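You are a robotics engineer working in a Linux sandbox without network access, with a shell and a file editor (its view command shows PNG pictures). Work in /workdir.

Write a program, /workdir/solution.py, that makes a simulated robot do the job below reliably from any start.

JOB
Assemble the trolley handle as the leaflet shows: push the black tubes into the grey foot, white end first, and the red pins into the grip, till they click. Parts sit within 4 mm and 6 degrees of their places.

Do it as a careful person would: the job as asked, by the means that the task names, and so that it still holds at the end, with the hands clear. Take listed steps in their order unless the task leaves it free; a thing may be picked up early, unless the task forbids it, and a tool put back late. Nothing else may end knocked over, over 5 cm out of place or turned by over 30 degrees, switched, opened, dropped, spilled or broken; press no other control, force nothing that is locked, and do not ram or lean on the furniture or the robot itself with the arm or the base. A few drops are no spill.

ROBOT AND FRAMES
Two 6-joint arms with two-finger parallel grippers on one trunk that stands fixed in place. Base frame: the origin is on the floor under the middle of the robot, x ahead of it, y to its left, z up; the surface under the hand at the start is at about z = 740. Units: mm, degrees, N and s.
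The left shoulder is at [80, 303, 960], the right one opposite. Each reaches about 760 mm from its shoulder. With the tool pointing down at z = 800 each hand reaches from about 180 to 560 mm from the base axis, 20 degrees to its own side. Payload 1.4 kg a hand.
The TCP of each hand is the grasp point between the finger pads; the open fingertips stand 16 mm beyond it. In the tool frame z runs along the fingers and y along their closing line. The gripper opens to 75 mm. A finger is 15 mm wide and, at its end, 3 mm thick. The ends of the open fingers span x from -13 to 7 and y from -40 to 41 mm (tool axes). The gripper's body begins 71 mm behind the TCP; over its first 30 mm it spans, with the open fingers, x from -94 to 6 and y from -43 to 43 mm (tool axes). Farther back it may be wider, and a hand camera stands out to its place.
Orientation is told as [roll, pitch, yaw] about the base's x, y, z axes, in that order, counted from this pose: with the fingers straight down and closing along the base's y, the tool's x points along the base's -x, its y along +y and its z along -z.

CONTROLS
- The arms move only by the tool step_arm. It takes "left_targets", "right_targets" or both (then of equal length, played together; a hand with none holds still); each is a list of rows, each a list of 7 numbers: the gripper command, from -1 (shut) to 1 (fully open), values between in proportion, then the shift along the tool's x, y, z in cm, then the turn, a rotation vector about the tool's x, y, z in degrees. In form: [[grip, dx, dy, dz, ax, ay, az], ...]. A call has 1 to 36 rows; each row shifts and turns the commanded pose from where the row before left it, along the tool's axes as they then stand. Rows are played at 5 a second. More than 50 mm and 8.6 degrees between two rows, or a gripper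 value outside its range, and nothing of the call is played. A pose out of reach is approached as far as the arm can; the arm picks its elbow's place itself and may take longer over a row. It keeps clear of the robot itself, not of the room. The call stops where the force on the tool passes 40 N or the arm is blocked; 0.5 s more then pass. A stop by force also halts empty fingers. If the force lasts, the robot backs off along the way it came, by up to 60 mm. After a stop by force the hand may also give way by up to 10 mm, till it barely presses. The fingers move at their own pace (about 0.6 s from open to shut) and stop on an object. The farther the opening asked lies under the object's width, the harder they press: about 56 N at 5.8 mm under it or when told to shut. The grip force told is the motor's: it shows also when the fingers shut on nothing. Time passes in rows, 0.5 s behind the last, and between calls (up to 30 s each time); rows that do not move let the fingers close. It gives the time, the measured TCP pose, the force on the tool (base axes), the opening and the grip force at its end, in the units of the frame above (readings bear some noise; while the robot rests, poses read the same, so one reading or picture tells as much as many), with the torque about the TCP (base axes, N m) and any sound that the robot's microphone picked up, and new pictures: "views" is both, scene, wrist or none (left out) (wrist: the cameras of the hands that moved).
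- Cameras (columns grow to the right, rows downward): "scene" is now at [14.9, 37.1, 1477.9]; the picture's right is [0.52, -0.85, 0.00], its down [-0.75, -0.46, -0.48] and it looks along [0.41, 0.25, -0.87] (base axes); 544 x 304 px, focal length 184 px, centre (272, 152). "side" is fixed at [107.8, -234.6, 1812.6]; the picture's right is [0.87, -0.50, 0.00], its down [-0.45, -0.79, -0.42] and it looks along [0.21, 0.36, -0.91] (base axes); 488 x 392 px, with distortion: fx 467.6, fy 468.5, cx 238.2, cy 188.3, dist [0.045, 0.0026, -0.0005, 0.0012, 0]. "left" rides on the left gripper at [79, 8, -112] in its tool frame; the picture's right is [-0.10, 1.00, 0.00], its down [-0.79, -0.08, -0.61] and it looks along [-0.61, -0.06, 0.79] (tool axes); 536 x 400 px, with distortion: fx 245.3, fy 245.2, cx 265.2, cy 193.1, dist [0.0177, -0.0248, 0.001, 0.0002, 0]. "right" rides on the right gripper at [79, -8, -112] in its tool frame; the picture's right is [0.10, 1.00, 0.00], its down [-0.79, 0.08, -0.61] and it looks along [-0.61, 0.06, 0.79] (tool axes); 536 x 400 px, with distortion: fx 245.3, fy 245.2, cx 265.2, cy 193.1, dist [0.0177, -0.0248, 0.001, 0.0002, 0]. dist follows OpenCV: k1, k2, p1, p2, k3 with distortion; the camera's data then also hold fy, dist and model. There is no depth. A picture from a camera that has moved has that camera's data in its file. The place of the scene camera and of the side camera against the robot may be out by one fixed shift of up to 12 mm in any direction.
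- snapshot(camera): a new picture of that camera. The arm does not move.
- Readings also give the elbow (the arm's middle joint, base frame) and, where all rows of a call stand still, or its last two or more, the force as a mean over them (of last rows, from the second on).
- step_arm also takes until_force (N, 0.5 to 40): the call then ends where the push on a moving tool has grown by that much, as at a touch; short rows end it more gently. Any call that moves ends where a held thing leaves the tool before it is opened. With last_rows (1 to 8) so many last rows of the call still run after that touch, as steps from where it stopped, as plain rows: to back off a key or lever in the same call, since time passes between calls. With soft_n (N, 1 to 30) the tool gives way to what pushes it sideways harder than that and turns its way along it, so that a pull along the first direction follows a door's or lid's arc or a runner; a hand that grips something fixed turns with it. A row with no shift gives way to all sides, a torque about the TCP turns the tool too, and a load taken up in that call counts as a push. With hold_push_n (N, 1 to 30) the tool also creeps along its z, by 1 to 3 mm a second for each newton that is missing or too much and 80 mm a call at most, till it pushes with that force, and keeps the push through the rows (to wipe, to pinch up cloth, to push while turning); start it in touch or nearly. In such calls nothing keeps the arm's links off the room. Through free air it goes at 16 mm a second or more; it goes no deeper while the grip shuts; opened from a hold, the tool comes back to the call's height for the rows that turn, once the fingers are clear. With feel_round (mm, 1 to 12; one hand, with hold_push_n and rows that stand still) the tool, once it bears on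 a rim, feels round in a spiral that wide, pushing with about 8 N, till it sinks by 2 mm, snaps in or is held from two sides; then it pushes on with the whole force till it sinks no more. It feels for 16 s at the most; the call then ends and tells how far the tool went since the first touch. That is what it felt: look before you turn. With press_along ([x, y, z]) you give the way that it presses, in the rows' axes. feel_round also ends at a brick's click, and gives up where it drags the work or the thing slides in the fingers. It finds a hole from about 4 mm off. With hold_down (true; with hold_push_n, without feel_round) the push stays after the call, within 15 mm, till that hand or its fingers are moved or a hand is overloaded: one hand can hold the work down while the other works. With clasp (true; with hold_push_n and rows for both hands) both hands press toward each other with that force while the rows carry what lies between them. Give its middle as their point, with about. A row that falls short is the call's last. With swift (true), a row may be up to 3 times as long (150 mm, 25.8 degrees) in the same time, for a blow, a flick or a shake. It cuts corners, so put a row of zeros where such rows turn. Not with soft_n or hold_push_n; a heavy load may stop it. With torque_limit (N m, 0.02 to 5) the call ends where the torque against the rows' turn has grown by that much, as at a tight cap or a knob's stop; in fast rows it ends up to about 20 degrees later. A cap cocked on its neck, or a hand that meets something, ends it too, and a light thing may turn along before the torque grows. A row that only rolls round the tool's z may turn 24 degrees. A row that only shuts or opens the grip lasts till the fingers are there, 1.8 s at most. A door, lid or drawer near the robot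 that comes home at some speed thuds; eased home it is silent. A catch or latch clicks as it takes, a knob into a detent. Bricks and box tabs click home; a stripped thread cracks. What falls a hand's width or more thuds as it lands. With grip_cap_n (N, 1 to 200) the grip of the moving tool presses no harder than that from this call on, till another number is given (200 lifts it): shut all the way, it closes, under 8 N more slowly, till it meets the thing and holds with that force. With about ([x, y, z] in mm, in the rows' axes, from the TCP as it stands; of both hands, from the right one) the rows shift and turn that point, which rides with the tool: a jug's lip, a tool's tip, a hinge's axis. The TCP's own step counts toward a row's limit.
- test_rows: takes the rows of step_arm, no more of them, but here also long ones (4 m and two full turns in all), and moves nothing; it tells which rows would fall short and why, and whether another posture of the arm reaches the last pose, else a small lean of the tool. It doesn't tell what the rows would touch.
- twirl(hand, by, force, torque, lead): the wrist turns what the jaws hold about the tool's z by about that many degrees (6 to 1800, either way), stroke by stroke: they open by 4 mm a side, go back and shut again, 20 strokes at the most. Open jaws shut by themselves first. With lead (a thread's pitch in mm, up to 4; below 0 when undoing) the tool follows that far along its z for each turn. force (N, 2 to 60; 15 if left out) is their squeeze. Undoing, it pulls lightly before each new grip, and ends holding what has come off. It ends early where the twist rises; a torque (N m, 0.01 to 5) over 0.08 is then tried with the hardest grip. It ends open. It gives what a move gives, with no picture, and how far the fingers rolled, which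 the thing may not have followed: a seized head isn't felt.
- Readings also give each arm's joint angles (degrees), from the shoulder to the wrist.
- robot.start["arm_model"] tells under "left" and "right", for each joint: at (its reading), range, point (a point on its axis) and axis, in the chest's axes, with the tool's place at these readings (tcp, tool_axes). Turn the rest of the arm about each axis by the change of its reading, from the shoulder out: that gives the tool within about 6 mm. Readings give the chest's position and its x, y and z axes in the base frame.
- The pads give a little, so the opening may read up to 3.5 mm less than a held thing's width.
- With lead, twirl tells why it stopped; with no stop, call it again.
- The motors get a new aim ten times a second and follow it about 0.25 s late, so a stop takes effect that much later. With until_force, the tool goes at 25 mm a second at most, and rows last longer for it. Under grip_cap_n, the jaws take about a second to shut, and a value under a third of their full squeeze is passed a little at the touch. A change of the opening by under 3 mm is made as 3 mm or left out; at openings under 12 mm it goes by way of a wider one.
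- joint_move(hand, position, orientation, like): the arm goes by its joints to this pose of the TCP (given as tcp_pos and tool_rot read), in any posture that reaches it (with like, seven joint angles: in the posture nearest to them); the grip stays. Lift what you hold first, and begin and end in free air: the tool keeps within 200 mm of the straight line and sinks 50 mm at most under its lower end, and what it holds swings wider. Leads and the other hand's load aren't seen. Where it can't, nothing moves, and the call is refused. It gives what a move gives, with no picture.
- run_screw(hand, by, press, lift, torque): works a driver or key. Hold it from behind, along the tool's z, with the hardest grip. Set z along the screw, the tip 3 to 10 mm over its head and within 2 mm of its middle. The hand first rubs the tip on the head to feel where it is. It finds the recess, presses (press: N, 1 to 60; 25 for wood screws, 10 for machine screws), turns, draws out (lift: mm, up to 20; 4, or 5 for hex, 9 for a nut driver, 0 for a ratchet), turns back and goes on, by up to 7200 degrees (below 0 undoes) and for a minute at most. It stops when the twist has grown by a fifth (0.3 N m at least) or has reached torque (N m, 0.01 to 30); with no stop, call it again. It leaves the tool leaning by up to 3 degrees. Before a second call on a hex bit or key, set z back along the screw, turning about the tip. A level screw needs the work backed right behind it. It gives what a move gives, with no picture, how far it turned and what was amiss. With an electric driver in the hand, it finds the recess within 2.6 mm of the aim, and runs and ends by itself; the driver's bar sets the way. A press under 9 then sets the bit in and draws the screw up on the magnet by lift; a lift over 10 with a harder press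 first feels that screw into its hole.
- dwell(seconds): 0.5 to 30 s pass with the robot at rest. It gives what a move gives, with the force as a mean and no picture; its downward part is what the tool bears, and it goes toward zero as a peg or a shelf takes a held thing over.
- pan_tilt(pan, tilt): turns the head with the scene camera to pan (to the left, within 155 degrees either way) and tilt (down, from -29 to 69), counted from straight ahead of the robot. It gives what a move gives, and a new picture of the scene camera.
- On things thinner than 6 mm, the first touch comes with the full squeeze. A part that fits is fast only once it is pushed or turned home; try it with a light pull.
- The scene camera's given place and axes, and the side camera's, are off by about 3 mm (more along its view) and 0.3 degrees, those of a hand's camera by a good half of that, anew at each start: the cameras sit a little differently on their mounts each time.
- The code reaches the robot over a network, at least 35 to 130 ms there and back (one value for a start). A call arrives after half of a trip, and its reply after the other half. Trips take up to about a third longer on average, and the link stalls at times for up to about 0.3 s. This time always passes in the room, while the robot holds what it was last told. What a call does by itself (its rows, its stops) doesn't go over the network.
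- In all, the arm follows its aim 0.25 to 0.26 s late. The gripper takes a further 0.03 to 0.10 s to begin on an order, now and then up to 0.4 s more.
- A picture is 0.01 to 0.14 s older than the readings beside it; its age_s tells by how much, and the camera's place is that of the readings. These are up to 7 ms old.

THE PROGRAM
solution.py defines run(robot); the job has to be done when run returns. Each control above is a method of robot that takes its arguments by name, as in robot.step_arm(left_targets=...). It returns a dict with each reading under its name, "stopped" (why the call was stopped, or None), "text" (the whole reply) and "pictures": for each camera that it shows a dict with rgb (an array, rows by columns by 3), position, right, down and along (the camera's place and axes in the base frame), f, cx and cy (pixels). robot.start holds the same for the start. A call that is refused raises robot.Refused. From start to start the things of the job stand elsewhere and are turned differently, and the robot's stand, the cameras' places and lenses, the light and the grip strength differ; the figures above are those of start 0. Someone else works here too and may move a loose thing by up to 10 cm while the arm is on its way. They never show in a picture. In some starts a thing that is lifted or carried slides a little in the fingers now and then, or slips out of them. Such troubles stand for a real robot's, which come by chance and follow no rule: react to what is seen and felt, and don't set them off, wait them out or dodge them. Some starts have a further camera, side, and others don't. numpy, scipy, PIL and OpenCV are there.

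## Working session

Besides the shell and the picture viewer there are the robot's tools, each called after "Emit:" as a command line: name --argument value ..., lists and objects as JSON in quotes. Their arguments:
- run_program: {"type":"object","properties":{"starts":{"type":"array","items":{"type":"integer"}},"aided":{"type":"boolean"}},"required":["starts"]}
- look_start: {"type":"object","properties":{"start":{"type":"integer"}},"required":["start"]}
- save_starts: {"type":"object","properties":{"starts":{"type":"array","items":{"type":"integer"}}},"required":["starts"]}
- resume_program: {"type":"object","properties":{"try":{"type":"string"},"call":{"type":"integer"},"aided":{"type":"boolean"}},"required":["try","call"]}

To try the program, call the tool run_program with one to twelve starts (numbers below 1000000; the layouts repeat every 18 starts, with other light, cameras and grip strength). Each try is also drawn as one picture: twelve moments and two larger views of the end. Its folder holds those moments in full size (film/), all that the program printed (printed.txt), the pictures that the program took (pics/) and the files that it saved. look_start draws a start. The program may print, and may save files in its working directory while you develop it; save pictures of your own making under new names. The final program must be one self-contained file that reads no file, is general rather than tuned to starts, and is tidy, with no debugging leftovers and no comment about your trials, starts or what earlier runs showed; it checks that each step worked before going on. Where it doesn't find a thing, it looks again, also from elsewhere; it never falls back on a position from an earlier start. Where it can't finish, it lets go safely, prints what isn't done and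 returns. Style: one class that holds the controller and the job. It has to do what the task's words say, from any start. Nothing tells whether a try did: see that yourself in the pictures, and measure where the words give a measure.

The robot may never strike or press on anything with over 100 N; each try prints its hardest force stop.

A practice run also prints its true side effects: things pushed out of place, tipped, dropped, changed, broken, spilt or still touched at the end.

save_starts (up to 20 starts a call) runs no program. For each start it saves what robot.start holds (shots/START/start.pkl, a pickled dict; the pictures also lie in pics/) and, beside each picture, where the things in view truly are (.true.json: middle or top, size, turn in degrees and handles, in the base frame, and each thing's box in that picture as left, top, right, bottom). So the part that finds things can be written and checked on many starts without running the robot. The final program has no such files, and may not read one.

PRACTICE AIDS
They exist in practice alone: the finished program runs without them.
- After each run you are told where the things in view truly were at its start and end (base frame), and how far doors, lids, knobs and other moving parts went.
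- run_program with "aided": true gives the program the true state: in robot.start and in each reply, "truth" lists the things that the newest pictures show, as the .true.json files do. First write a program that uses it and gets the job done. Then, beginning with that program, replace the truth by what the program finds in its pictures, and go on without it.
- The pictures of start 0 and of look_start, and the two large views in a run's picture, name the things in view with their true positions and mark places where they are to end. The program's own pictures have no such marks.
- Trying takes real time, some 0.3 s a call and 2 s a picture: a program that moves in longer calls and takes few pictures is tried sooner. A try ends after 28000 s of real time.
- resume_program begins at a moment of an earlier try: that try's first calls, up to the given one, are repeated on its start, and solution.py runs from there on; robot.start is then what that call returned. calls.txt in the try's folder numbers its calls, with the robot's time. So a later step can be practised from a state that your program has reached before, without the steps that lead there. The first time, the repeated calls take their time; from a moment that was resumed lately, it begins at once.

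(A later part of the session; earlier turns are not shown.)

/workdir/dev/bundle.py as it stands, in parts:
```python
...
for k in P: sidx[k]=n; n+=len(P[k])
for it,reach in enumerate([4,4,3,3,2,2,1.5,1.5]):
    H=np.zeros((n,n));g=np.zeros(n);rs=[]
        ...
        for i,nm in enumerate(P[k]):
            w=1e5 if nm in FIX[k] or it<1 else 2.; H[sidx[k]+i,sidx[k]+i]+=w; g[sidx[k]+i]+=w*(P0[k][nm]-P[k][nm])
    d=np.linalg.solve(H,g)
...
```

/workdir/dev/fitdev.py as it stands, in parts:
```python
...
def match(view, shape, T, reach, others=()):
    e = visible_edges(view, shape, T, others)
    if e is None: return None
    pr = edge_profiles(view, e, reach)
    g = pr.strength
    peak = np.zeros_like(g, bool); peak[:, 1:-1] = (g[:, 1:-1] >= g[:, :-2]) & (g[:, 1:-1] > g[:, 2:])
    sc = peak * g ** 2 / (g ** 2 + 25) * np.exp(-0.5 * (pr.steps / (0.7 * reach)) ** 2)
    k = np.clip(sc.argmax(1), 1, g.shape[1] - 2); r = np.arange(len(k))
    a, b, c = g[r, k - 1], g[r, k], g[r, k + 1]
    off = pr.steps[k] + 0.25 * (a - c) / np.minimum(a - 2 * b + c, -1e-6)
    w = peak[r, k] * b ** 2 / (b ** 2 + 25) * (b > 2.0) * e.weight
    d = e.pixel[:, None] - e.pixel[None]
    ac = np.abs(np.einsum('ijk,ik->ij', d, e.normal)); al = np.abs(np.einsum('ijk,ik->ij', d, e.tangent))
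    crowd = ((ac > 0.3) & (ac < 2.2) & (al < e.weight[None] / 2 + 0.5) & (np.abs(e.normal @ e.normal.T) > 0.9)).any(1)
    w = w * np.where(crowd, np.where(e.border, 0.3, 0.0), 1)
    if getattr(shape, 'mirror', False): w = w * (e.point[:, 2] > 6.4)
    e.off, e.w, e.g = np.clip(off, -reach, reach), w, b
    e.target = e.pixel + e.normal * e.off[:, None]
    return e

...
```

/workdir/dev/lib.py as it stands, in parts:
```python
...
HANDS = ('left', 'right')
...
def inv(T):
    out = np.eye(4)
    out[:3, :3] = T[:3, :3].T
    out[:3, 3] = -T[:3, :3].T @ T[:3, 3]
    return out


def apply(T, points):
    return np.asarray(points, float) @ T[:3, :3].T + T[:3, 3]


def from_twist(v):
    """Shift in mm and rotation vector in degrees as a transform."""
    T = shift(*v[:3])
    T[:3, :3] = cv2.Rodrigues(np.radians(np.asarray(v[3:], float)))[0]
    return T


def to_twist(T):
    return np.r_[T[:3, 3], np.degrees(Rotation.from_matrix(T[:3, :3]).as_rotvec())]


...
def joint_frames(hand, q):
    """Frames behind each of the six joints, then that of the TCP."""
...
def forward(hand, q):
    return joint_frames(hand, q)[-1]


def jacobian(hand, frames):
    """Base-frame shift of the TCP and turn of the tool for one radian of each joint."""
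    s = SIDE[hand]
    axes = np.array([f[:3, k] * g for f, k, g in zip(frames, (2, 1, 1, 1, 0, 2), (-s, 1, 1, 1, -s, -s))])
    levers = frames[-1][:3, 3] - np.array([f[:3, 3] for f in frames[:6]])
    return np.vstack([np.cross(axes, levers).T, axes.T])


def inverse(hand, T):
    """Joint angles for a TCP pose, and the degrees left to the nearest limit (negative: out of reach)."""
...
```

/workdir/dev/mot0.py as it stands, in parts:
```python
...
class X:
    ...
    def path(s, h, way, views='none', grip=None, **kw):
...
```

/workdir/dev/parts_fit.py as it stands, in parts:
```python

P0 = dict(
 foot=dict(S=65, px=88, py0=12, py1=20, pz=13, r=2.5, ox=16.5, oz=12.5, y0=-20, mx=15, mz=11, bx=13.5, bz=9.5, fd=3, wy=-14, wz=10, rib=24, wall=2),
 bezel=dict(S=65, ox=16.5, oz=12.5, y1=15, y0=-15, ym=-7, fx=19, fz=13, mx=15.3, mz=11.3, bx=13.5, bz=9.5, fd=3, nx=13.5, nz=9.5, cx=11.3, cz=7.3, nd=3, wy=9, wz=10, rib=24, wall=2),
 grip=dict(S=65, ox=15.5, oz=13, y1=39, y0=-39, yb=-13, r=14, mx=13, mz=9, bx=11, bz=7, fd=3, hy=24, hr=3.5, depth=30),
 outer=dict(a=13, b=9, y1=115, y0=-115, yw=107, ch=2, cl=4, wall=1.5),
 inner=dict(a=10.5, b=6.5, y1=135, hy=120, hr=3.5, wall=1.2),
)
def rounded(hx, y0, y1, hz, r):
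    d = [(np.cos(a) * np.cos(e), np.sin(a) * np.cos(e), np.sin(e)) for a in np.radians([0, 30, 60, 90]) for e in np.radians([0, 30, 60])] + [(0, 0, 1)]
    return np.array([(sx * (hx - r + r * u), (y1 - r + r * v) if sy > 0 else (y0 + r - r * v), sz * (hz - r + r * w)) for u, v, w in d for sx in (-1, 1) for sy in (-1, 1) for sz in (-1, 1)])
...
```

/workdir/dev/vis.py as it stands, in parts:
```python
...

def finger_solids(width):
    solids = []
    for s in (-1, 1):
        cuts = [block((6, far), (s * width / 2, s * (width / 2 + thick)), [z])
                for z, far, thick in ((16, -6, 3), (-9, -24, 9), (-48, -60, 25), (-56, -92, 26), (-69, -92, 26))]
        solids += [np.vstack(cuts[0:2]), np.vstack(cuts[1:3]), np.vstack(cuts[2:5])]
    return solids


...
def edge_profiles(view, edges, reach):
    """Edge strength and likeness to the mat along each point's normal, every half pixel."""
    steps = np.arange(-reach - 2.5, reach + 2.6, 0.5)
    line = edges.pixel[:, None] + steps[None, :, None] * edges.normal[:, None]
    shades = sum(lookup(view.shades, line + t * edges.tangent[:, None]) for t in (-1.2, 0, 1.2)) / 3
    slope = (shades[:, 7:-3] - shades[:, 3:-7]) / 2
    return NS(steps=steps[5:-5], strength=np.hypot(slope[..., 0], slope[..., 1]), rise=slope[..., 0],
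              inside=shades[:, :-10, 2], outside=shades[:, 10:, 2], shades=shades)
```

View /workdir/tmp/a.png

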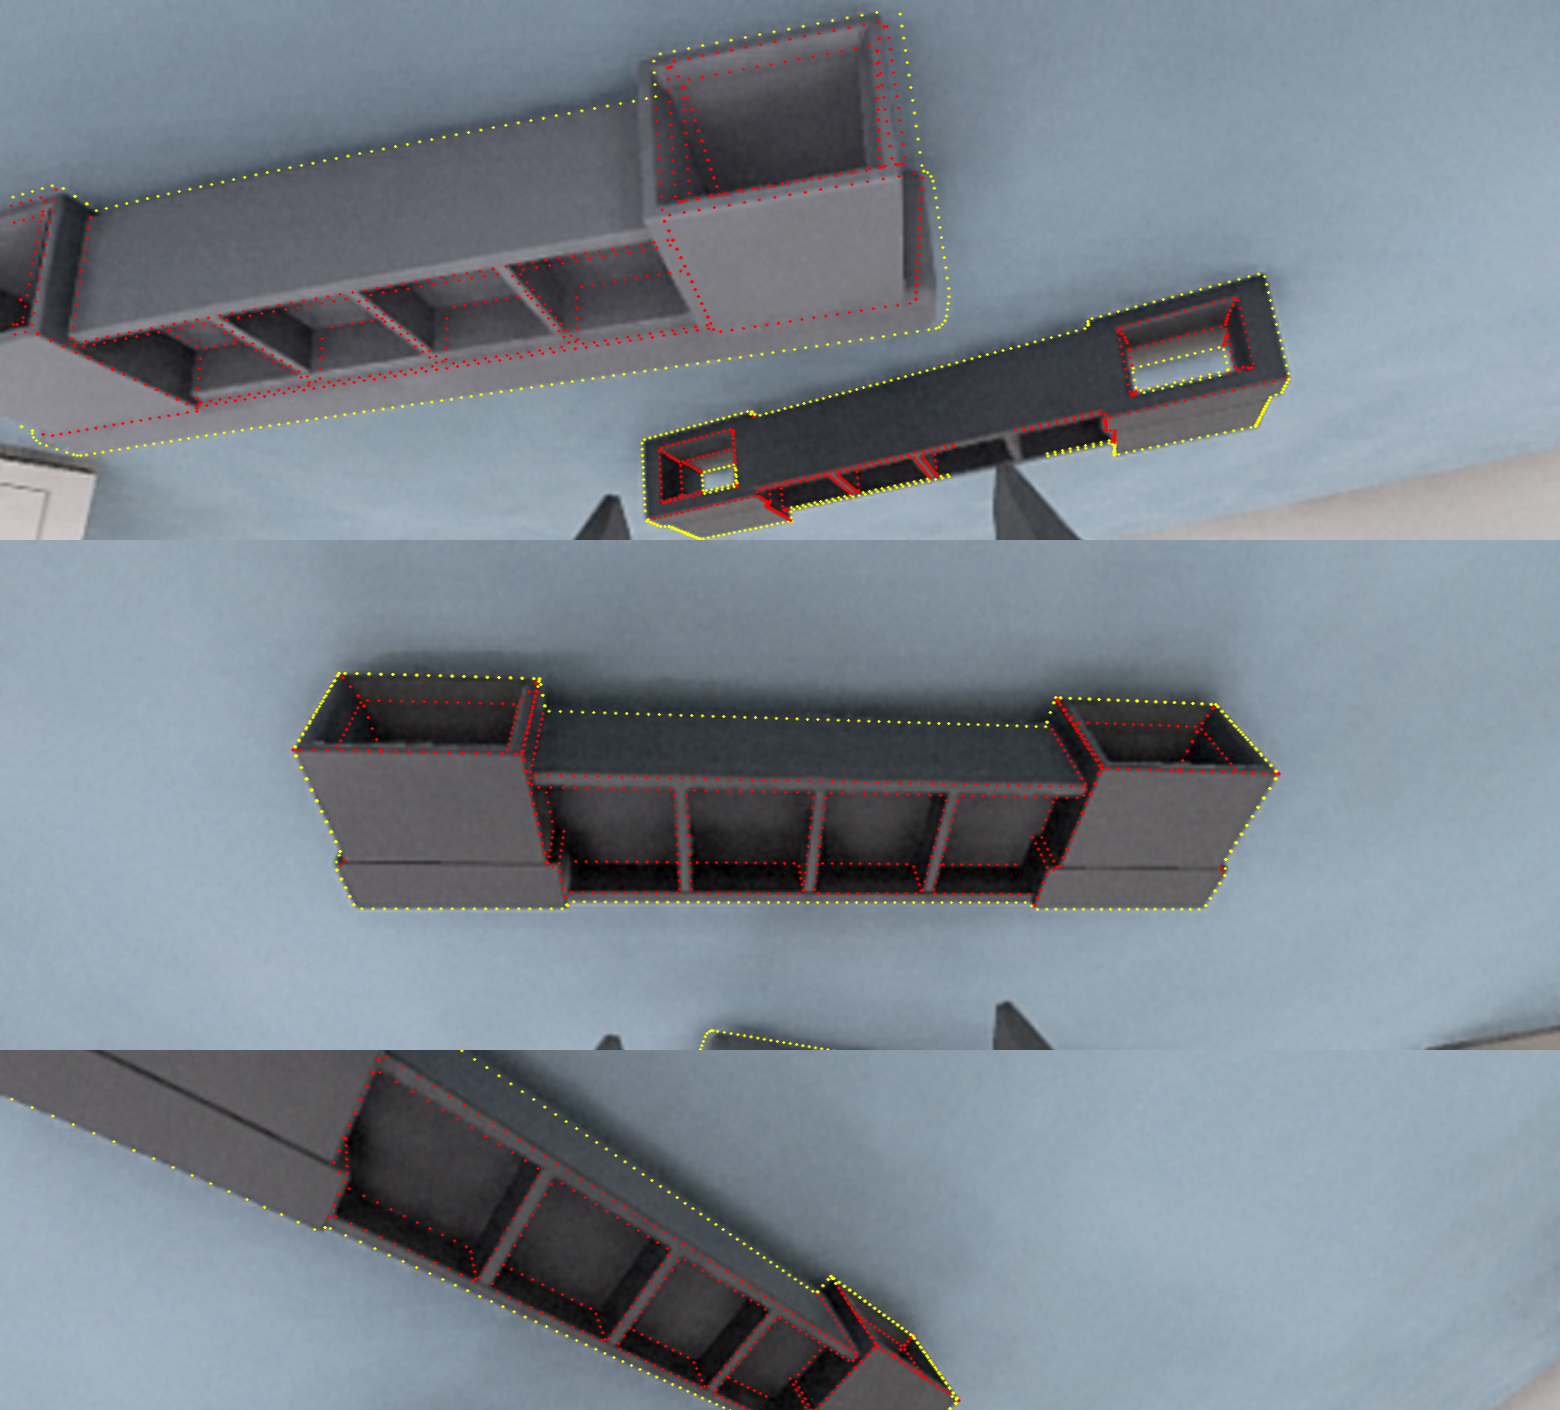

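```bash
cd /workdir; python3 - <<'E'
s=open('dev/parts_fit.py').read()
a=s.index('P0 = dict(');b=s.index('def rounded')
s=s[:a]+'''P0 = dict(
 foot=dict(S=65, px=88, py0=10, py1=20, pz=13, r=2.5, ox=16.9, oz=12.9, y0=-20, mx=15.3, mz=11.3, bx=13.3, bz=9.3, fd=3, wy=-14, wz=11.5, rib=24.1, wall=2),
 bezel=dict(S=65, ox=16.9, oz=12.9, y1=15, y0=-15, ym=-6, fx=18.9, fz=13, mx=15.4, mz=11.4, bx=13.3, bz=9.3, fd=3, nx=12.9, nz=8.9, cx=10.9, cz=6.9, nd=3, wy=10, wz=11, rib=24, wall=2),
 grip=dict(S=65, ox=15.4, oz=13, y1=39, y0=-39, yb=-9, r=15, mx=12.9, mz=8.9, bx=10.9, bz=6.9, fd=3, hy=24.5, hr=3.3),
 outer=dict(a=13, b=9, y1=115, y0=-115, yw=105, ch=1.5, cl=4, wall=1.5),
 inner=dict(a=10.5, b=6.5, y1=135, hy=120.5, hr=3.4, wall=1.2),
)
'''+s[b:]
open('dev/parts_fit.py','w').write(s)
s=open('dev/vis.py').read()
s=s.replace("""    slope = (shades[:, 7:-3] - shades[:, 3:-7]) / 2
""","""    slope = (shades[:, 7:-3] - shades[:, 3:-7]) / 2
    linear = (np.maximum(shades[..., 0], 1) / 128) ** GAMMA
""").replace("rise=slope[..., 0],","rise=slope[..., 0], sharp=np.hypot((linear[:, 7:-3] - linear[:, 3:-7]) * 64 / GAMMA, 0.5 * slope[..., 1]),")
s=s.replace("def finger_solids","GAMMA = 2.2\n\n\ndef finger_solids")
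open('dev/vis.py','w').write(s)
s=open('dev/fitdev.py').read()
s=s.replace("    g = pr.strength\n","    g = pr.sharp; g0 = pr.strength\n").replace("sc = peak * g ** 2 / (g ** 2 + 25)","sc = peak * g0 ** 2 / (g0 ** 2 + 25)").replace("    w = peak[r, k] * b","    b = g0[r, k]\n    w = peak[r, k] * b")
open('dev/fitdev.py','w').write(s)
s=open('dev/bundle.py').read()
s=s.replace("[4,4,3,3,2,2,1.5,1.5]","[5,5,4,3,2,2,1.5,1.5]").replace("or it<1 else 2.","or it<3 else 10.")
open('dev/bundle.py','w').write(s)
E
cat dev/geo.py dev/shapes.py dev/parts_fit.py dev/vis.py dev/fitdev.py > dev/lib.py
export OMP_NUM_THREADS=1 OPENBLAS_NUM_THREADS=1; time python3 dev/bundle.py 006_start0 006_start13 006_start15 '005_start0:[1,2,5,8,9,10,11,12,14]'
cat > dev/fiterr.py <<'E'
import sys,pickle;sys.path.insert(0,'dev')
from lib import *
from scipy.optimize import least_squares
np.set_printoptions(precision=2,suppress=True,linewidth=200)
B=pickle.load(open('tmp/bundle.pkl','rb'))
MASS=[(1,(0,0,130),1.3),(2,(-55,0,120),1.0),(3,(0,0,40),0.45),(4,(0,0,0),0.35),(5,(0,0,70),0.7)]
def grav(h,q):
    F=joint_frames(h,q); J=jacobian(h,F); t=np.zeros(6)
    for k,c,m in MASS:
        p=apply(F[k],c)
        for j in range(k+1): t[j]+=J[3:,j]@np.cross(p-F[j][:3,3],[0,0,-9.81*m])/1000
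    return t
for run in ('006_start0','006_start13','006_start15'):
  for h in HANDS:
    V=[v for v in B['views'] if v['run']==run and v['hand']==h]
    for v in V:
        v['tau']=grav(h,v['q']); cov=np.linalg.inv(v['H']/4+np.eye(6)*1e-3)+np.diag([.3**2]*3+[.06**2]*3); v['L']=np.linalg.cholesky(np.linalg.inv(cov)).T
    def res(x,mode,raw=False):
        o=[]
        for v in V:
            q=v['q']+x[:6]
            if 'c' in mode: q=q+x[12:18]*v['tau']
            if 'b' in mode: q=q+x[18:24]*np.tanh(v['tau']/0.05)
            if 's' in mode: q=q+x[30:36]*(v['q']-[0,35,100,45,90,0])/100
            if 'd' in mode: q=q+x[30:36]*np.clip(inverse(h,v['cmd'])[0]-v['q'],-.2,.2)/.2
            C=forward(h,q)@from_twist(x[6:12])@v['mount']
            C=from_twist(np.r_[x[24:27],x[27:30]*('r' in mode)])@C
            e=to_twist(inv(v['C'])@C); o.append(e if raw else v['L']@e)
        if raw: return np.array(o)
        return np.r_[np.concatenate(o),x[:6]/3,x[6:9]/2,x[9:12]/.3,x[12:18]/1,x[18:24]/.5,x[24:27]/20,x[27:30]/.5,x[30:]/1]
    out=[]
    for mode in ('','r','b','s','d','cbs','c'):
        r=least_squares(res,np.zeros(36),args=(mode,),loss='soft_l1'); x=r.x; out.append((mode,round(r.cost)))
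        if mode=='d': dd=x[30:]
    print(run,h,out,'\n   off',x[:6],'mnt',x[6:12],'c',x[12:18],'base',x[24:27],'d',dd,'\n   med',np.median(abs(res(x,mode,True)),0))
E
python3 dev/fiterr.py
```

```text
skip 006_start13 0.3844821023646082
140
0 0.5832745283842087
1 0.1706923246383667
2 0.14629217982292175
3 0.14043772220611572
4 0.12111502140760422
5 0.12477966398000717
6 0.12199438363313675
7 0.11656880378723145
foot {'S': 65.11, 'px': 88.0, 'py0': 9.41, 'py1': 20.0, 'pz': 13.0, 'r': 2.16, 'ox': 16.76, 'oz': 13.03, 'y0': -19.95, 'mx': 15.17, 'mz': 12.31, 'bx': 13.42, 'bz': 9.48, 'fd': 2.32, 'wy': -14.39, 'wz': 12.01, 'rib': 24.01, 'wall': 1.34}
bezel {'S': 65.19, 'ox': 16.81, 'oz': 13.02, 'y1': 14.83, 'y0': -15.0, 'ym': -5.59, 'fx': 18.81, 'fz': 13.0, 'mx': 15.34, 'mz': 11.79, 'bx': 13.16, 'bz': 9.35, 'fd': 2.93, 'nx': 12.84, 'nz': 8.78, 'cx': 10.77, 'cz': 6.85, 'nd': 2.91, 'wy': 10.58, 'wz': 11.05, 'rib': 23.98, 'wall': 1.96}
grip {'S': 65.19, 'ox': 15.46, 'oz': 13.0, 'y1': 39.0, 'y0': -38.85, 'yb': -9.2, 'r': 14.99, 'mx': 12.8, 'mz': 8.73, 'bx': 10.81, 'bz': 6.89, 'fd': 2.84, 'hy': 24.46, 'hr': 3.7}
outer {'a': 12.95, 'b': 9.0, 'y1': 115.0, 'y0': -115.06, 'yw': 105.05, 'ch': 1.46, 'cl': 3.95, 'wall': 0.02}
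inner {'a': 10.55, 'b': 6.5, 'y1': 135.0, 'hy': 120.6, 'hr': 3.68, 'wall': 1.2}
006_start0 left [('', 112), ('r', 100), ('b', 108), ('s', 90), ('d', 86), ('cbs', 79), ('c', 87)] 
   off [-0.49 -0.78  0.53 -4.17 -0.74 -5.9 ] mnt [ 0.06 -2.05  0.08 -0.01  0.06  0.05] c [-0.    0.06  0.05  0.82  1.61  0.  ] base [-13.8   -6.53   3.52] d [-0.15  0.02 -0.03 -0.07 -0.1  -0.07] 
   med [0.54 0.28 0.52 0.15 0.12 0.12]
006_start0 right [('', 204), ('r', 132), ('b', 163), ('s', 180), ('d', 165), ('cbs', 140), ('c', 171)] 
   off [-0.37 -0.58  0.63 -1.93  0.05 -2.9 ] mnt [ 0.96  0.44 -0.13  0.03 -0.37 -0.03] c [ 0.    0.08  0.04  1.13  1.71 -0.  ] base [-5.28  2.57  3.57] d [-0.17 -0.08 -0.07  0.08 -0.04 -0.1 ] 
   med [0.52 0.63 0.71 0.22 0.18 0.19]
006_start13 left [('', 163), ('r', 93), ('b', 159), ('s', 130), ('d', 155), ('cbs', 118), ('c', 130)] 
   off [-0.1  -1.44 -0.35 -6.53  0.3   1.51] mnt [ 0.15 -0.4  -1.29 -0.03 -0.07 -0.01] c [ 0.    0.07  0.34  0.    0.76 -0.  ] base [-22.59  -0.24   1.24] d [-0.1  -0.01 -0.04  0.06 -0.09 -0.07] 
   med [0.64 1.37 0.84 0.38 0.25 0.17]
006_start13 right [('', 100), ('r', 69), ('b', 96), ('s', 75), ('d', 70), ('cbs', 70), ('c', 77)] 
   off [ 0.15 -2.23  1.95  1.47 -0.62 -3.65] mnt [ 1.32 -1.5  -0.87  0.15 -0.1  -0.  ] c [ 0.    0.13 -0.19  0.76  1.2  -0.  ] base [10.39  2.23 -3.4 ] d [-0.17  0.03 -0.02 -0.03 -0.04 -0.06] 
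   med [0.58 0.33 0.94 0.18 0.2  0.11]
006_start15 left [('', 139), ('r', 75), ('b', 121), ('s', 97), ('d', 126), ('cbs', 86), ('c', 88)] 
   off [-0.03 -1.14  1.24 -0.07 -0.59  1.91] mnt [ 0.07 -0.6  -1.97 -0.15 -0.04 -0.01] c [ 0.    0.1  -0.09  0.95  0.23 -0.  ] base [4.74 3.4  0.06] d [-0.12 -0.07 -0.11 -0.05  0.   -0.06] 
   med [1.04 1.43 0.52 0.32 0.23 0.19]
006_start15 right [('', 117), ('r', 101), ('b', 104), ('s', 103), ('d', 104), ('cbs', 90), ('c', 95)] 
   off [-0.03 -0.78  0.01  4.2   1.85 -4.09] mnt [ 1.52  1.02 -1.63  0.02 -0.   -0.04] c [ 0.    0.07  0.1   0.63  0.98 -0.  ] base [17.61  4.45 -4.9 ] d [-0.09 -0.04 -0.03 -0.11  0.   -0.01] 
   med [0.52 0.64 0.54 0.14 0.08 0.06]
real	2m3.585s
user	2m1.244s
sys	0m4.213s
```

```bash
cd /workdir; ls -la . dev runs; wc -l dev/*.py solution.py
```

```text
.:
total 44
drwxr-xr-x  8 agent agent 4096 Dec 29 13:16 .
drwxr-xr-x 22 root  root  4096 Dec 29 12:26 ..
drwxr-xr-x  2 agent agent 4096 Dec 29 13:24 dev
drwxr-xr-x  2 agent agent 4096 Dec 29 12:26 pics
drwxr-xr-x 10 agent agent 4096 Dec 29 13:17 runs
drwxr-xr-x 20 agent agent 4096 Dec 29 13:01 shots
-rw-r--r--  1 agent agent 6947 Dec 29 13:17 solution.py
drwxr-xr-x  3 agent agent 4096 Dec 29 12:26 start0
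drwxr-xr-x  2 agent agent 4096 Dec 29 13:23 tmp

dev:
total 92
drwxr-xr-x 2 agent agent  4096 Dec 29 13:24 .
drwxr-xr-x 8 agent agent  4096 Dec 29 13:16 ..
-rw-r--r-- 1 agent agent  2034 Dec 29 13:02 base0.py
-rw-r--r-- 1 agent agent  4393 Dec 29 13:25 bundle.py
-rw-r--r-- 1 agent agent  4193 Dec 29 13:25 fitdev.py
-rw-r--r-- 1 agent agent  1887 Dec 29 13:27 fiterr.py
-rw-r--r-- 1 agent agent  1582 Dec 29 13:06 fitkin.py
-rw-r--r-- 1 agent agent  3495 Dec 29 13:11 geo.py
-rw-r--r-- 1 agent agent 21379 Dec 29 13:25 lib.py
-rw-r--r-- 1 agent agent  2390 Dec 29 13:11 mot0.py
-rw-r--r-- 1 agent agent  2963 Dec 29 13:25 parts_fit.py
-rw-r--r-- 1 agent agent  4295 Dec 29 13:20 shapes.py
-rw-r--r-- 1 agent agent  1018 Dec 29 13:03 sheet.py
-rw-r--r-- 1 agent agent  6433 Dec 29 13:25 vis.py

runs:
total 40
drwxr-xr-x 10 agent agent 4096 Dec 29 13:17 .
drwxr-xr-x  8 agent agent 4096 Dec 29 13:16 ..
drwxr-xr-x  3 agent agent 4096 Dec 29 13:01 002_start1
drwxr-xr-x  3 agent agent 4096 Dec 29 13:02 003_start17
drwxr-xr-x  4 agent agent 4096 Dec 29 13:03 004_start0
drwxr-xr-x  4 agent agent 4096 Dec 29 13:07 005_start0
drwxr-xr-x  4 agent agent 4096 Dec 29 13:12 006_start0
drwxr-xr-x  4 agent agent 4096 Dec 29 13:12 006_start13
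drwxr-xr-x  4 agent agent 4096 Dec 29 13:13 006_start15
drwxr-xr-x  4 agent agent 4096 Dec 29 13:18 007_start0
   37 dev/base0.py
   75 dev/bundle.py
   75 dev/fitdev.py
   35 dev/fiterr.py
   34 dev/fitkin.py
  108 dev/geo.py
  433 dev/lib.py
   41 dev/mot0.py
   35 dev/parts_fit.py
   87 dev/shapes.py
   21 dev/sheet.py
  128 dev/vis.py
  171 solution.py
 1280 total
```

```bash
cd /workdir; cat dev/geo.py dev/mot0.py dev/shapes.py dev/parts_fit.py
```

```text
import time
from types import SimpleNamespace as NS

import cv2
import numpy as np
from scipy.spatial import ConvexHull
from scipy.spatial.transform import Rotation

TABLE = 740.0
HANDS = ('left', 'right')
SIDE = {'left': 1.0, 'right': -1.0}
DOWN = np.diag([-1.0, 1.0, -1.0, 1.0])
JOINT_LOW = np.array([-100.0, -60.0, 6.0, -83.0, 8.0, -112.0])
JOINT_HIGH = np.array([100.0, 112.0, 169.0, 83.0, 172.0, 112.0])


def shift(x=0.0, y=0.0, z=0.0):
    T = np.eye(4)
    T[:3, 3] = x, y, z
    return T


def turn(axis, degrees):
    c, s = np.cos(np.radians(degrees)), np.sin(np.radians(degrees))
    i, j = {'x': (1, 2), 'y': (2, 0), 'z': (0, 1)}[axis]
    T = np.eye(4)
    T[i, i] = T[j, j] = c
    T[i, j], T[j, i] = -s, s
    return T


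def inv(T):
    out = np.eye(4)
    out[:3, :3] = T[:3, :3].T
    out[:3, 3] = -T[:3, :3].T @ T[:3, 3]
    return out


def apply(T, points):
    return np.asarray(points, float) @ T[:3, :3].T + T[:3, 3]


def from_twist(v):
    """Shift in mm and rotation vector in degrees as a transform."""
    T = shift(*v[:3])
    T[:3, :3] = cv2.Rodrigues(np.radians(np.asarray(v[3:], float)))[0]
    return T


def to_twist(T):
    return np.r_[T[:3, 3], np.degrees(Rotation.from_matrix(T[:3, :3]).as_rotvec())]


def flat(x, y, z, yaw):
    return shift(x, y, z) @ turn('z', yaw)


def yaw_of(T):
    return np.degrees(np.arctan2(T[1, 0], T[0, 0]))


def wrap(angle, period=360.0):
    return (angle + period / 2) % period - period / 2


def joint_frames(hand, q):
    """Frames behind each of the six joints, then that of the TCP."""
    s = SIDE[hand]
    steps = (shift(60, 300 * s, 959.65) @ turn('z', -s * q[0]), shift(20.1, 0, 0) @ turn('y', q[1]),
             shift(0, 0, 264) @ turn('y', q[2]), shift(-60, 0, 244.9) @ turn('y', q[3]),
             shift(0, 0, 73.6) @ turn('x', -s * (q[4] - 90)), turn('z', -s * q[5]), shift(44.05, 0, 166.5))
    frames = [steps[0]]
    for step in steps[1:]:
        frames.append(frames[-1] @ step)
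    return frames


def forward(hand, q):
    return joint_frames(hand, q)[-1]


def jacobian(hand, frames):
    """Base-frame shift of the TCP and turn of the tool for one radian of each joint."""
    s = SIDE[hand]
    axes = np.array([f[:3, k] * g for f, k, g in zip(frames, (2, 1, 1, 1, 0, 2), (-s, 1, 1, 1, -s, -s))])
    levers = frames[-1][:3, 3] - np.array([f[:3, 3] for f in frames[:6]])
    return np.vstack([np.cross(axes, levers).T, axes.T])


def inverse(hand, T):
    """Joint angles for a TCP pose, and the degrees left to the nearest limit (negative: out of reach)."""
    s = SIDE[hand]
    w = T[:3, 3] - T[:3, :3] @ (44.05, 0, 166.5) - (60, 300 * s, 959.65)
    swing = np.degrees(np.arctan2(w[1], w[0]))
    R = turn('z', -swing)[:3, :3] @ T[:3, :3]
    pitch = np.arctan2(R[0, 2], R[2, 2]) % (2 * np.pi)
    lean = -np.arcsin(np.clip(R[1, 2], -1, 1))
    roll = np.arctan2(R[1, 0], R[1, 1])
    r = np.hypot(w[0], w[1]) - 20.1 - 73.6 * np.sin(pitch)
    z = w[2] - 73.6 * np.cos(pitch)
    fore, crook = np.hypot(60, 244.9), np.arctan2(60, 244.9)
    c = (r * r + z * z - 264 ** 2 - fore ** 2) / (2 * 264 * fore)
    bend = np.arccos(np.clip(c, -1, 1))
    upper = np.arctan2(r, z) - np.arctan2(fore * np.sin(bend), 264 + fore * np.cos(bend))
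    q = np.degrees([0, upper, bend + crook, pitch - upper - bend - crook, np.pi / 2 - s * lean, -s * roll])
    q[0] = -s * swing
    spare = min((q - JOINT_LOW).min(), (JOINT_HIGH - q).min(), np.degrees(bend) - 12 - 100 * max(c - 1, 0))
    return q, spare
import pickle
np.set_printoptions(precision=1, suppress=True, linewidth=200)
def tool(x, y, z, yaw=0, tilt=0): return flat(x, y, z, yaw) @ turn('y', -tilt) @ DOWN
class X:
    def __init__(s, robot):
        s.r = robot; s.last = robot.start
        s.cmd = {h: s.pose(h) for h in HANDS}
        s.grip = {'left': 1., 'right': 1.}
        s.log = [dict(robot.start, cmd=dict(s.cmd), tag='start')]; s.tag = ''
    def pose(s, h):
        T = shift(*s.last[h + '_tcp_pos']); T[:3, :3] = Rotation.from_euler('xyz', s.last[h + '_tool_rot'], degrees=True).as_matrix()
        return T @ DOWN
    def q(s, h): return np.delete(s.last[h + '_joint angles'], 2)
    def path(s, h, way, views='none', grip=None, **kw):
        if grip is not None: s.grip[h] = grip
        rows = []; T = s.cmd[h]
        for W in way:
            v = to_twist(inv(T) @ W); rows.append([s.grip[h], *(v[:3] / 10), *v[3:]]); T = W
        rows = [[float(a) for a in r] for r in rows]
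        for i in range(0, len(rows), 36):
            s.last = s.r.step_arm(**{h + '_targets': rows[i:i + 36]}, views=views if i + 36 >= len(rows) else 'none', **kw)
        s.cmd[h] = T
        if s.last['stopped'] or 'out of reach' in s.last['text']:
            print('RESET', [l for l in s.last['text'].split('\n') if 'reach' in l or 'stop' in l]); s.cmd[h] = s.pose(h)
        s.log.append(dict(s.last, cmd=dict(s.cmd), tag=s.tag, hand=h))
        return s.last
    def go(s, h, T, step=35, ang=7, hold=0, n=None, **kw):
        A = s.cmd[h]
        q0, _ = inverse(h, A); q1, sp = inverse(h, T)
        if sp < 0: print('unreachable', q1, sp); return None
        v = to_twist(inv(A) @ T)
        n = n or max(1, int(np.ceil(max(np.linalg.norm(v[:3]) / step, np.linalg.norm(v[3:]) / ang, abs(q1 - q0).max() / ang))))
        way = []
        for i in range(1, n + 1):
            W = forward(h, q0 + (q1 - q0) * i / n); W[:3, 3] = A[:3, 3] + (T[:3, 3] - A[:3, 3]) * i / n
            way.append(W)
        return s.path(h, way + [T] * hold, **kw)
    def show(s, h):
        qc = inverse(h, s.cmd[h])[0]
        print(s.tag, f"{s.last['clock']:.1f}", h, 'cmd', s.cmd[h][:3, 3], 'err', s.pose(h)[:3, 3] - s.cmd[h][:3, 3], 'dq', np.round(inverse(h, s.pose(h))[0] - qc, 2).tolist(), 'F', s.last[h + '_ft_force'], 'w', s.last[h + '_gripper_width'], s.last['stopped'] or '')
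    def save(s): pickle.dump(s.log, open('log.pkl', 'wb'))


# ---------------------------------------------------------------- shapes
# A part's frame: x across the handle, y toward the foot's closed back, z up, origin in its middle.

def block(xs, ys, zs):
    return np.array([(x, y, z) for x in xs for y in ys for z in zs], float)


def sleeve(x, outer, bore):
    """Four walls round a rectangular bore along y; outer and bore list (y, half width, half height)."""
    rings = list(outer) + list(bore)
    walls = [[(x + s * a, y, e * b) for y, a, b in rings for s in (-1, 1)] for e in (-1, 1)]
    walls += [[(x + e * a, y, s * b) for y, a, b in rings for s in (-1, 1)] for e in (-1, 1)]
    return [np.array(w, float) for w in walls]


def ring(x, y, z, radius, count=16):
    a = np.arange(count) * 2 * np.pi / count
    return np.c_[x + radius * np.cos(a), y + radius * np.sin(a), np.full(count, float(z))]


def outline(points, normal, closed=True):
    """A line drawn on a face, such as the rim of a hole."""
    points = np.asarray(points, float)
    ends = np.roll(points, -1, 0)
    return [(a, b, np.array(normal, float)) for a, b in list(zip(points, ends))[:None if closed else -1]]


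def web(half, y0, y1, height, ribs, wall):
    solids = [block((-half, half), (y0, y0 + wall), (-height, height)), block((-half, half), (y1 - wall, y1), (-height, height)),
              block((-half, half), (y0 + wall, y1 - wall), (-1, 1))]
    return solids + [block((x - wall / 2, x + wall / 2), (y0 + wall, y1 - wall), (-height, height)) for x in (-ribs, 0, ribs)]


def hull_planes(points):
    return np.unique(np.round(ConvexHull(points).equations, 6), axis=0)


def stack_planes(solids):
    planes = [hull_planes(s) for s in solids]
    most = max(len(p) for p in planes)
    return np.array([np.vstack([p] + [p[:1]] * (most - len(p))) for p in planes], np.float32)


def depth_in(planes, points):
    """How far each point lies outside the nearest solid (negative: inside)."""
    d = np.asarray(points, np.float32) @ planes[..., :3].reshape(-1, 3).T + planes[..., 3].ravel()
    return d.reshape(len(points), *planes.shape[:2]).max(2).min(1)


def make_shape(solids, marks=(), pitch=2.0):
    """Points along every true edge of a union of convex solids, with the faces that meet there."""
    edges = [(a, b, n, n, -1) for a, b, n in marks]
    for k, points in enumerate(solids):
        hull = ConvexHull(points)
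        for i, near in enumerate(hull.neighbors):
            for j in near[near > i]:
                n, m = hull.equations[i, :3], hull.equations[j, :3]
                if n @ m < 0.9995:
                    a, b = np.intersect1d(hull.simplices[i], hull.simplices[j])
                    edges.append((points[a], points[b], n, m, k))
    rows = []
    for a, b, n, m, k in edges:
        length = np.linalg.norm(b - a)
        count = int(np.ceil(length / pitch))
        rows += [np.r_[a + (b - a) * (i + 0.5) / count, (b - a) / length, n, m, length / count, k] for i in range(count)]
    rows = np.array(rows)
    planes = stack_planes(solids)
    point, along, n, drawn = rows[:, :3], rows[:, 3:6], rows[:, 6:9], rows[:, 13] < 0
    angles = (np.arange(24) + 0.5) * np.pi / 12
    filled = np.array([depth_in(planes, point + 0.2 * (np.cos(a) * n + np.sin(a) * np.cross(along, n))) < 0 for a in angles]).sum(0)
    smooth = ((n * rows[:, 9:12]).sum(1) > 0.8) & ~drawn
    keep = drawn | (filled < 21) & ((filled != 12) | smooth)
    return NS(point=point[keep], along=along[keep], faces=rows[keep, 6:12].reshape(-1, 2, 3), length=rows[keep, 12], drawn=drawn[keep],
              smooth=smooth[keep], hollow=(filled > 12)[keep] & ~drawn[keep], planes=planes, solids=solids)


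def ray_hits(planes, eye, points, reach, grow=0.0):
    """Whether the line from the eye toward each point meets a solid within `reach` times the way to it."""
    normals = planes[..., :3].reshape(-1, 3)
    gap = (grow - normals @ eye - planes[..., 3].ravel()).astype(np.float32)
    rate = (points - eye).astype(np.float32) @ normals.T
    t = (gap / np.where(np.abs(rate) < 1e-6, 1e-6, rate)).reshape(len(points), *planes.shape[:2])
    entering = rate.reshape(t.shape) <= -1e-6
    enter, leave = np.where(entering, t, 0).max(2), np.where(entering, np.inf, t).min(2)
    return ((enter < leave) & (enter < np.reshape(reach, (-1, 1)))).any(1)

P0 = dict(
 foot=dict(S=65, px=88, py0=10, py1=20, pz=13, r=2.5, ox=16.9, oz=12.9, y0=-20, mx=15.3, mz=11.3, bx=13.3, bz=9.3, fd=3, wy=-14, wz=11.5, rib=24.1, wall=2),
 bezel=dict(S=65, ox=16.9, oz=12.9, y1=15, y0=-15, ym=-6, fx=18.9, fz=13, mx=15.4, mz=11.4, bx=13.3, bz=9.3, fd=3, nx=12.9, nz=8.9, cx=10.9, cz=6.9, nd=3, wy=10, wz=11, rib=24, wall=2),
 grip=dict(S=65, ox=15.4, oz=13, y1=39, y0=-39, yb=-9, r=15, mx=12.9, mz=8.9, bx=10.9, bz=6.9, fd=3, hy=24.5, hr=3.3),
 outer=dict(a=13, b=9, y1=115, y0=-115, yw=105, ch=1.5, cl=4, wall=1.5),
 inner=dict(a=10.5, b=6.5, y1=135, hy=120.5, hr=3.4, wall=1.2),
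)
def rounded(hx, y0, y1, hz, r):
    d = [(np.cos(a) * np.cos(e), np.sin(a) * np.cos(e), np.sin(e)) for a in np.radians([0, 30, 60, 90]) for e in np.radians([0, 30, 60])] + [(0, 0, 1)]
    return np.array([(sx * (hx - r + r * u), (y1 - r + r * v) if sy > 0 else (y0 + r - r * v), sz * (hz - r + r * w)) for u, v, w in d for sx in (-1, 1) for sy in (-1, 1) for sz in (-1, 1)])
def build(kind, p):
    p = NS(**p); marks = []
    if kind == 'foot':
        so = [rounded(p.px, p.py0, p.py1, p.pz, p.r)] + web(p.S - p.ox, p.wy, p.py0, p.wz, p.rib, p.wall)
        for x in (-p.S, p.S): so += sleeve(x, [(p.y0, p.ox, p.oz), (p.py0, p.ox, p.oz)], [(p.y0, p.mx, p.mz), (p.y0 + p.fd, p.bx, p.bz), (p.py0, p.bx, p.bz)])
    if kind == 'bezel':
        so = web(p.S - p.ox, p.y0, p.wy, p.wz, p.rib, p.wall)
        for x in (-p.S, p.S):
            so += sleeve(x, [(p.ym, p.ox, p.oz), (p.y1, p.ox, p.oz)], [(p.y1, p.mx, p.mz), (p.y1 - p.fd, p.bx, p.bz), (p.ym, p.bx, p.bz)])
            so += sleeve(x, [(p.ym, p.fx, p.fz), (p.y0, p.fx, p.fz)], [(p.y0, p.nx, p.nz), (p.y0 + p.nd, p.cx, p.cz), (p.ym, p.cx, p.cz)])
    if kind == 'grip':
        w = p.S + p.ox
        so = [np.array([(s * (w - p.r + p.r * np.cos(a)), p.y0 + p.r - p.r * np.sin(a), z) for s in (-1, 1) for a in np.radians(np.arange(0, 91, 15)) for z in (-p.oz, p.oz)] + list(block((-w, w), [p.yb], (-p.oz, p.oz))))]
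        for x in (-p.S, p.S):
            so += sleeve(x, [(p.yb, p.ox, p.oz), (p.y1, p.ox, p.oz)], [(p.y1, p.mx, p.mz), (p.y1 - p.fd, p.bx, p.bz), (p.yb, p.bx, p.bz)])
            marks += outline(ring(x, p.hy, p.oz, p.hr), (0, 0, 1))
    if kind == 'outer':
        so = sleeve(0, [(p.y0, p.a, p.b), (p.yw, p.a, p.b)], [(y, p.a - p.wall, p.b - p.wall) for y in (p.y0, p.yw)])
        so.append(np.vstack([block((-p.a, p.a), (p.yw, p.y1 - p.cl), (-p.b, p.b)), block((p.ch - p.a, p.a - p.ch), [p.y1], (p.ch - p.b, p.b - p.ch))]))
        for n, q in (((0, 0, 1), block((-p.a, p.a), [p.yw], [p.b])), ((1, 0, 0), block([p.a], [p.yw], (-p.b, p.b))), ((-1, 0, 0), block([-p.a], [p.yw], (-p.b, p.b)))): marks += outline(q, n, False)
    if kind == 'inner':
        so = sleeve(0, [(y, p.a, p.b) for y in (-p.y1, p.y1)], [(y, p.a - p.wall, p.b - p.wall) for y in (-p.y1, p.y1)])
        for y in (-p.hy, p.hy): marks += outline(ring(0, y, p.b, p.hr), (0, 0, 1))
    return so, marks
```

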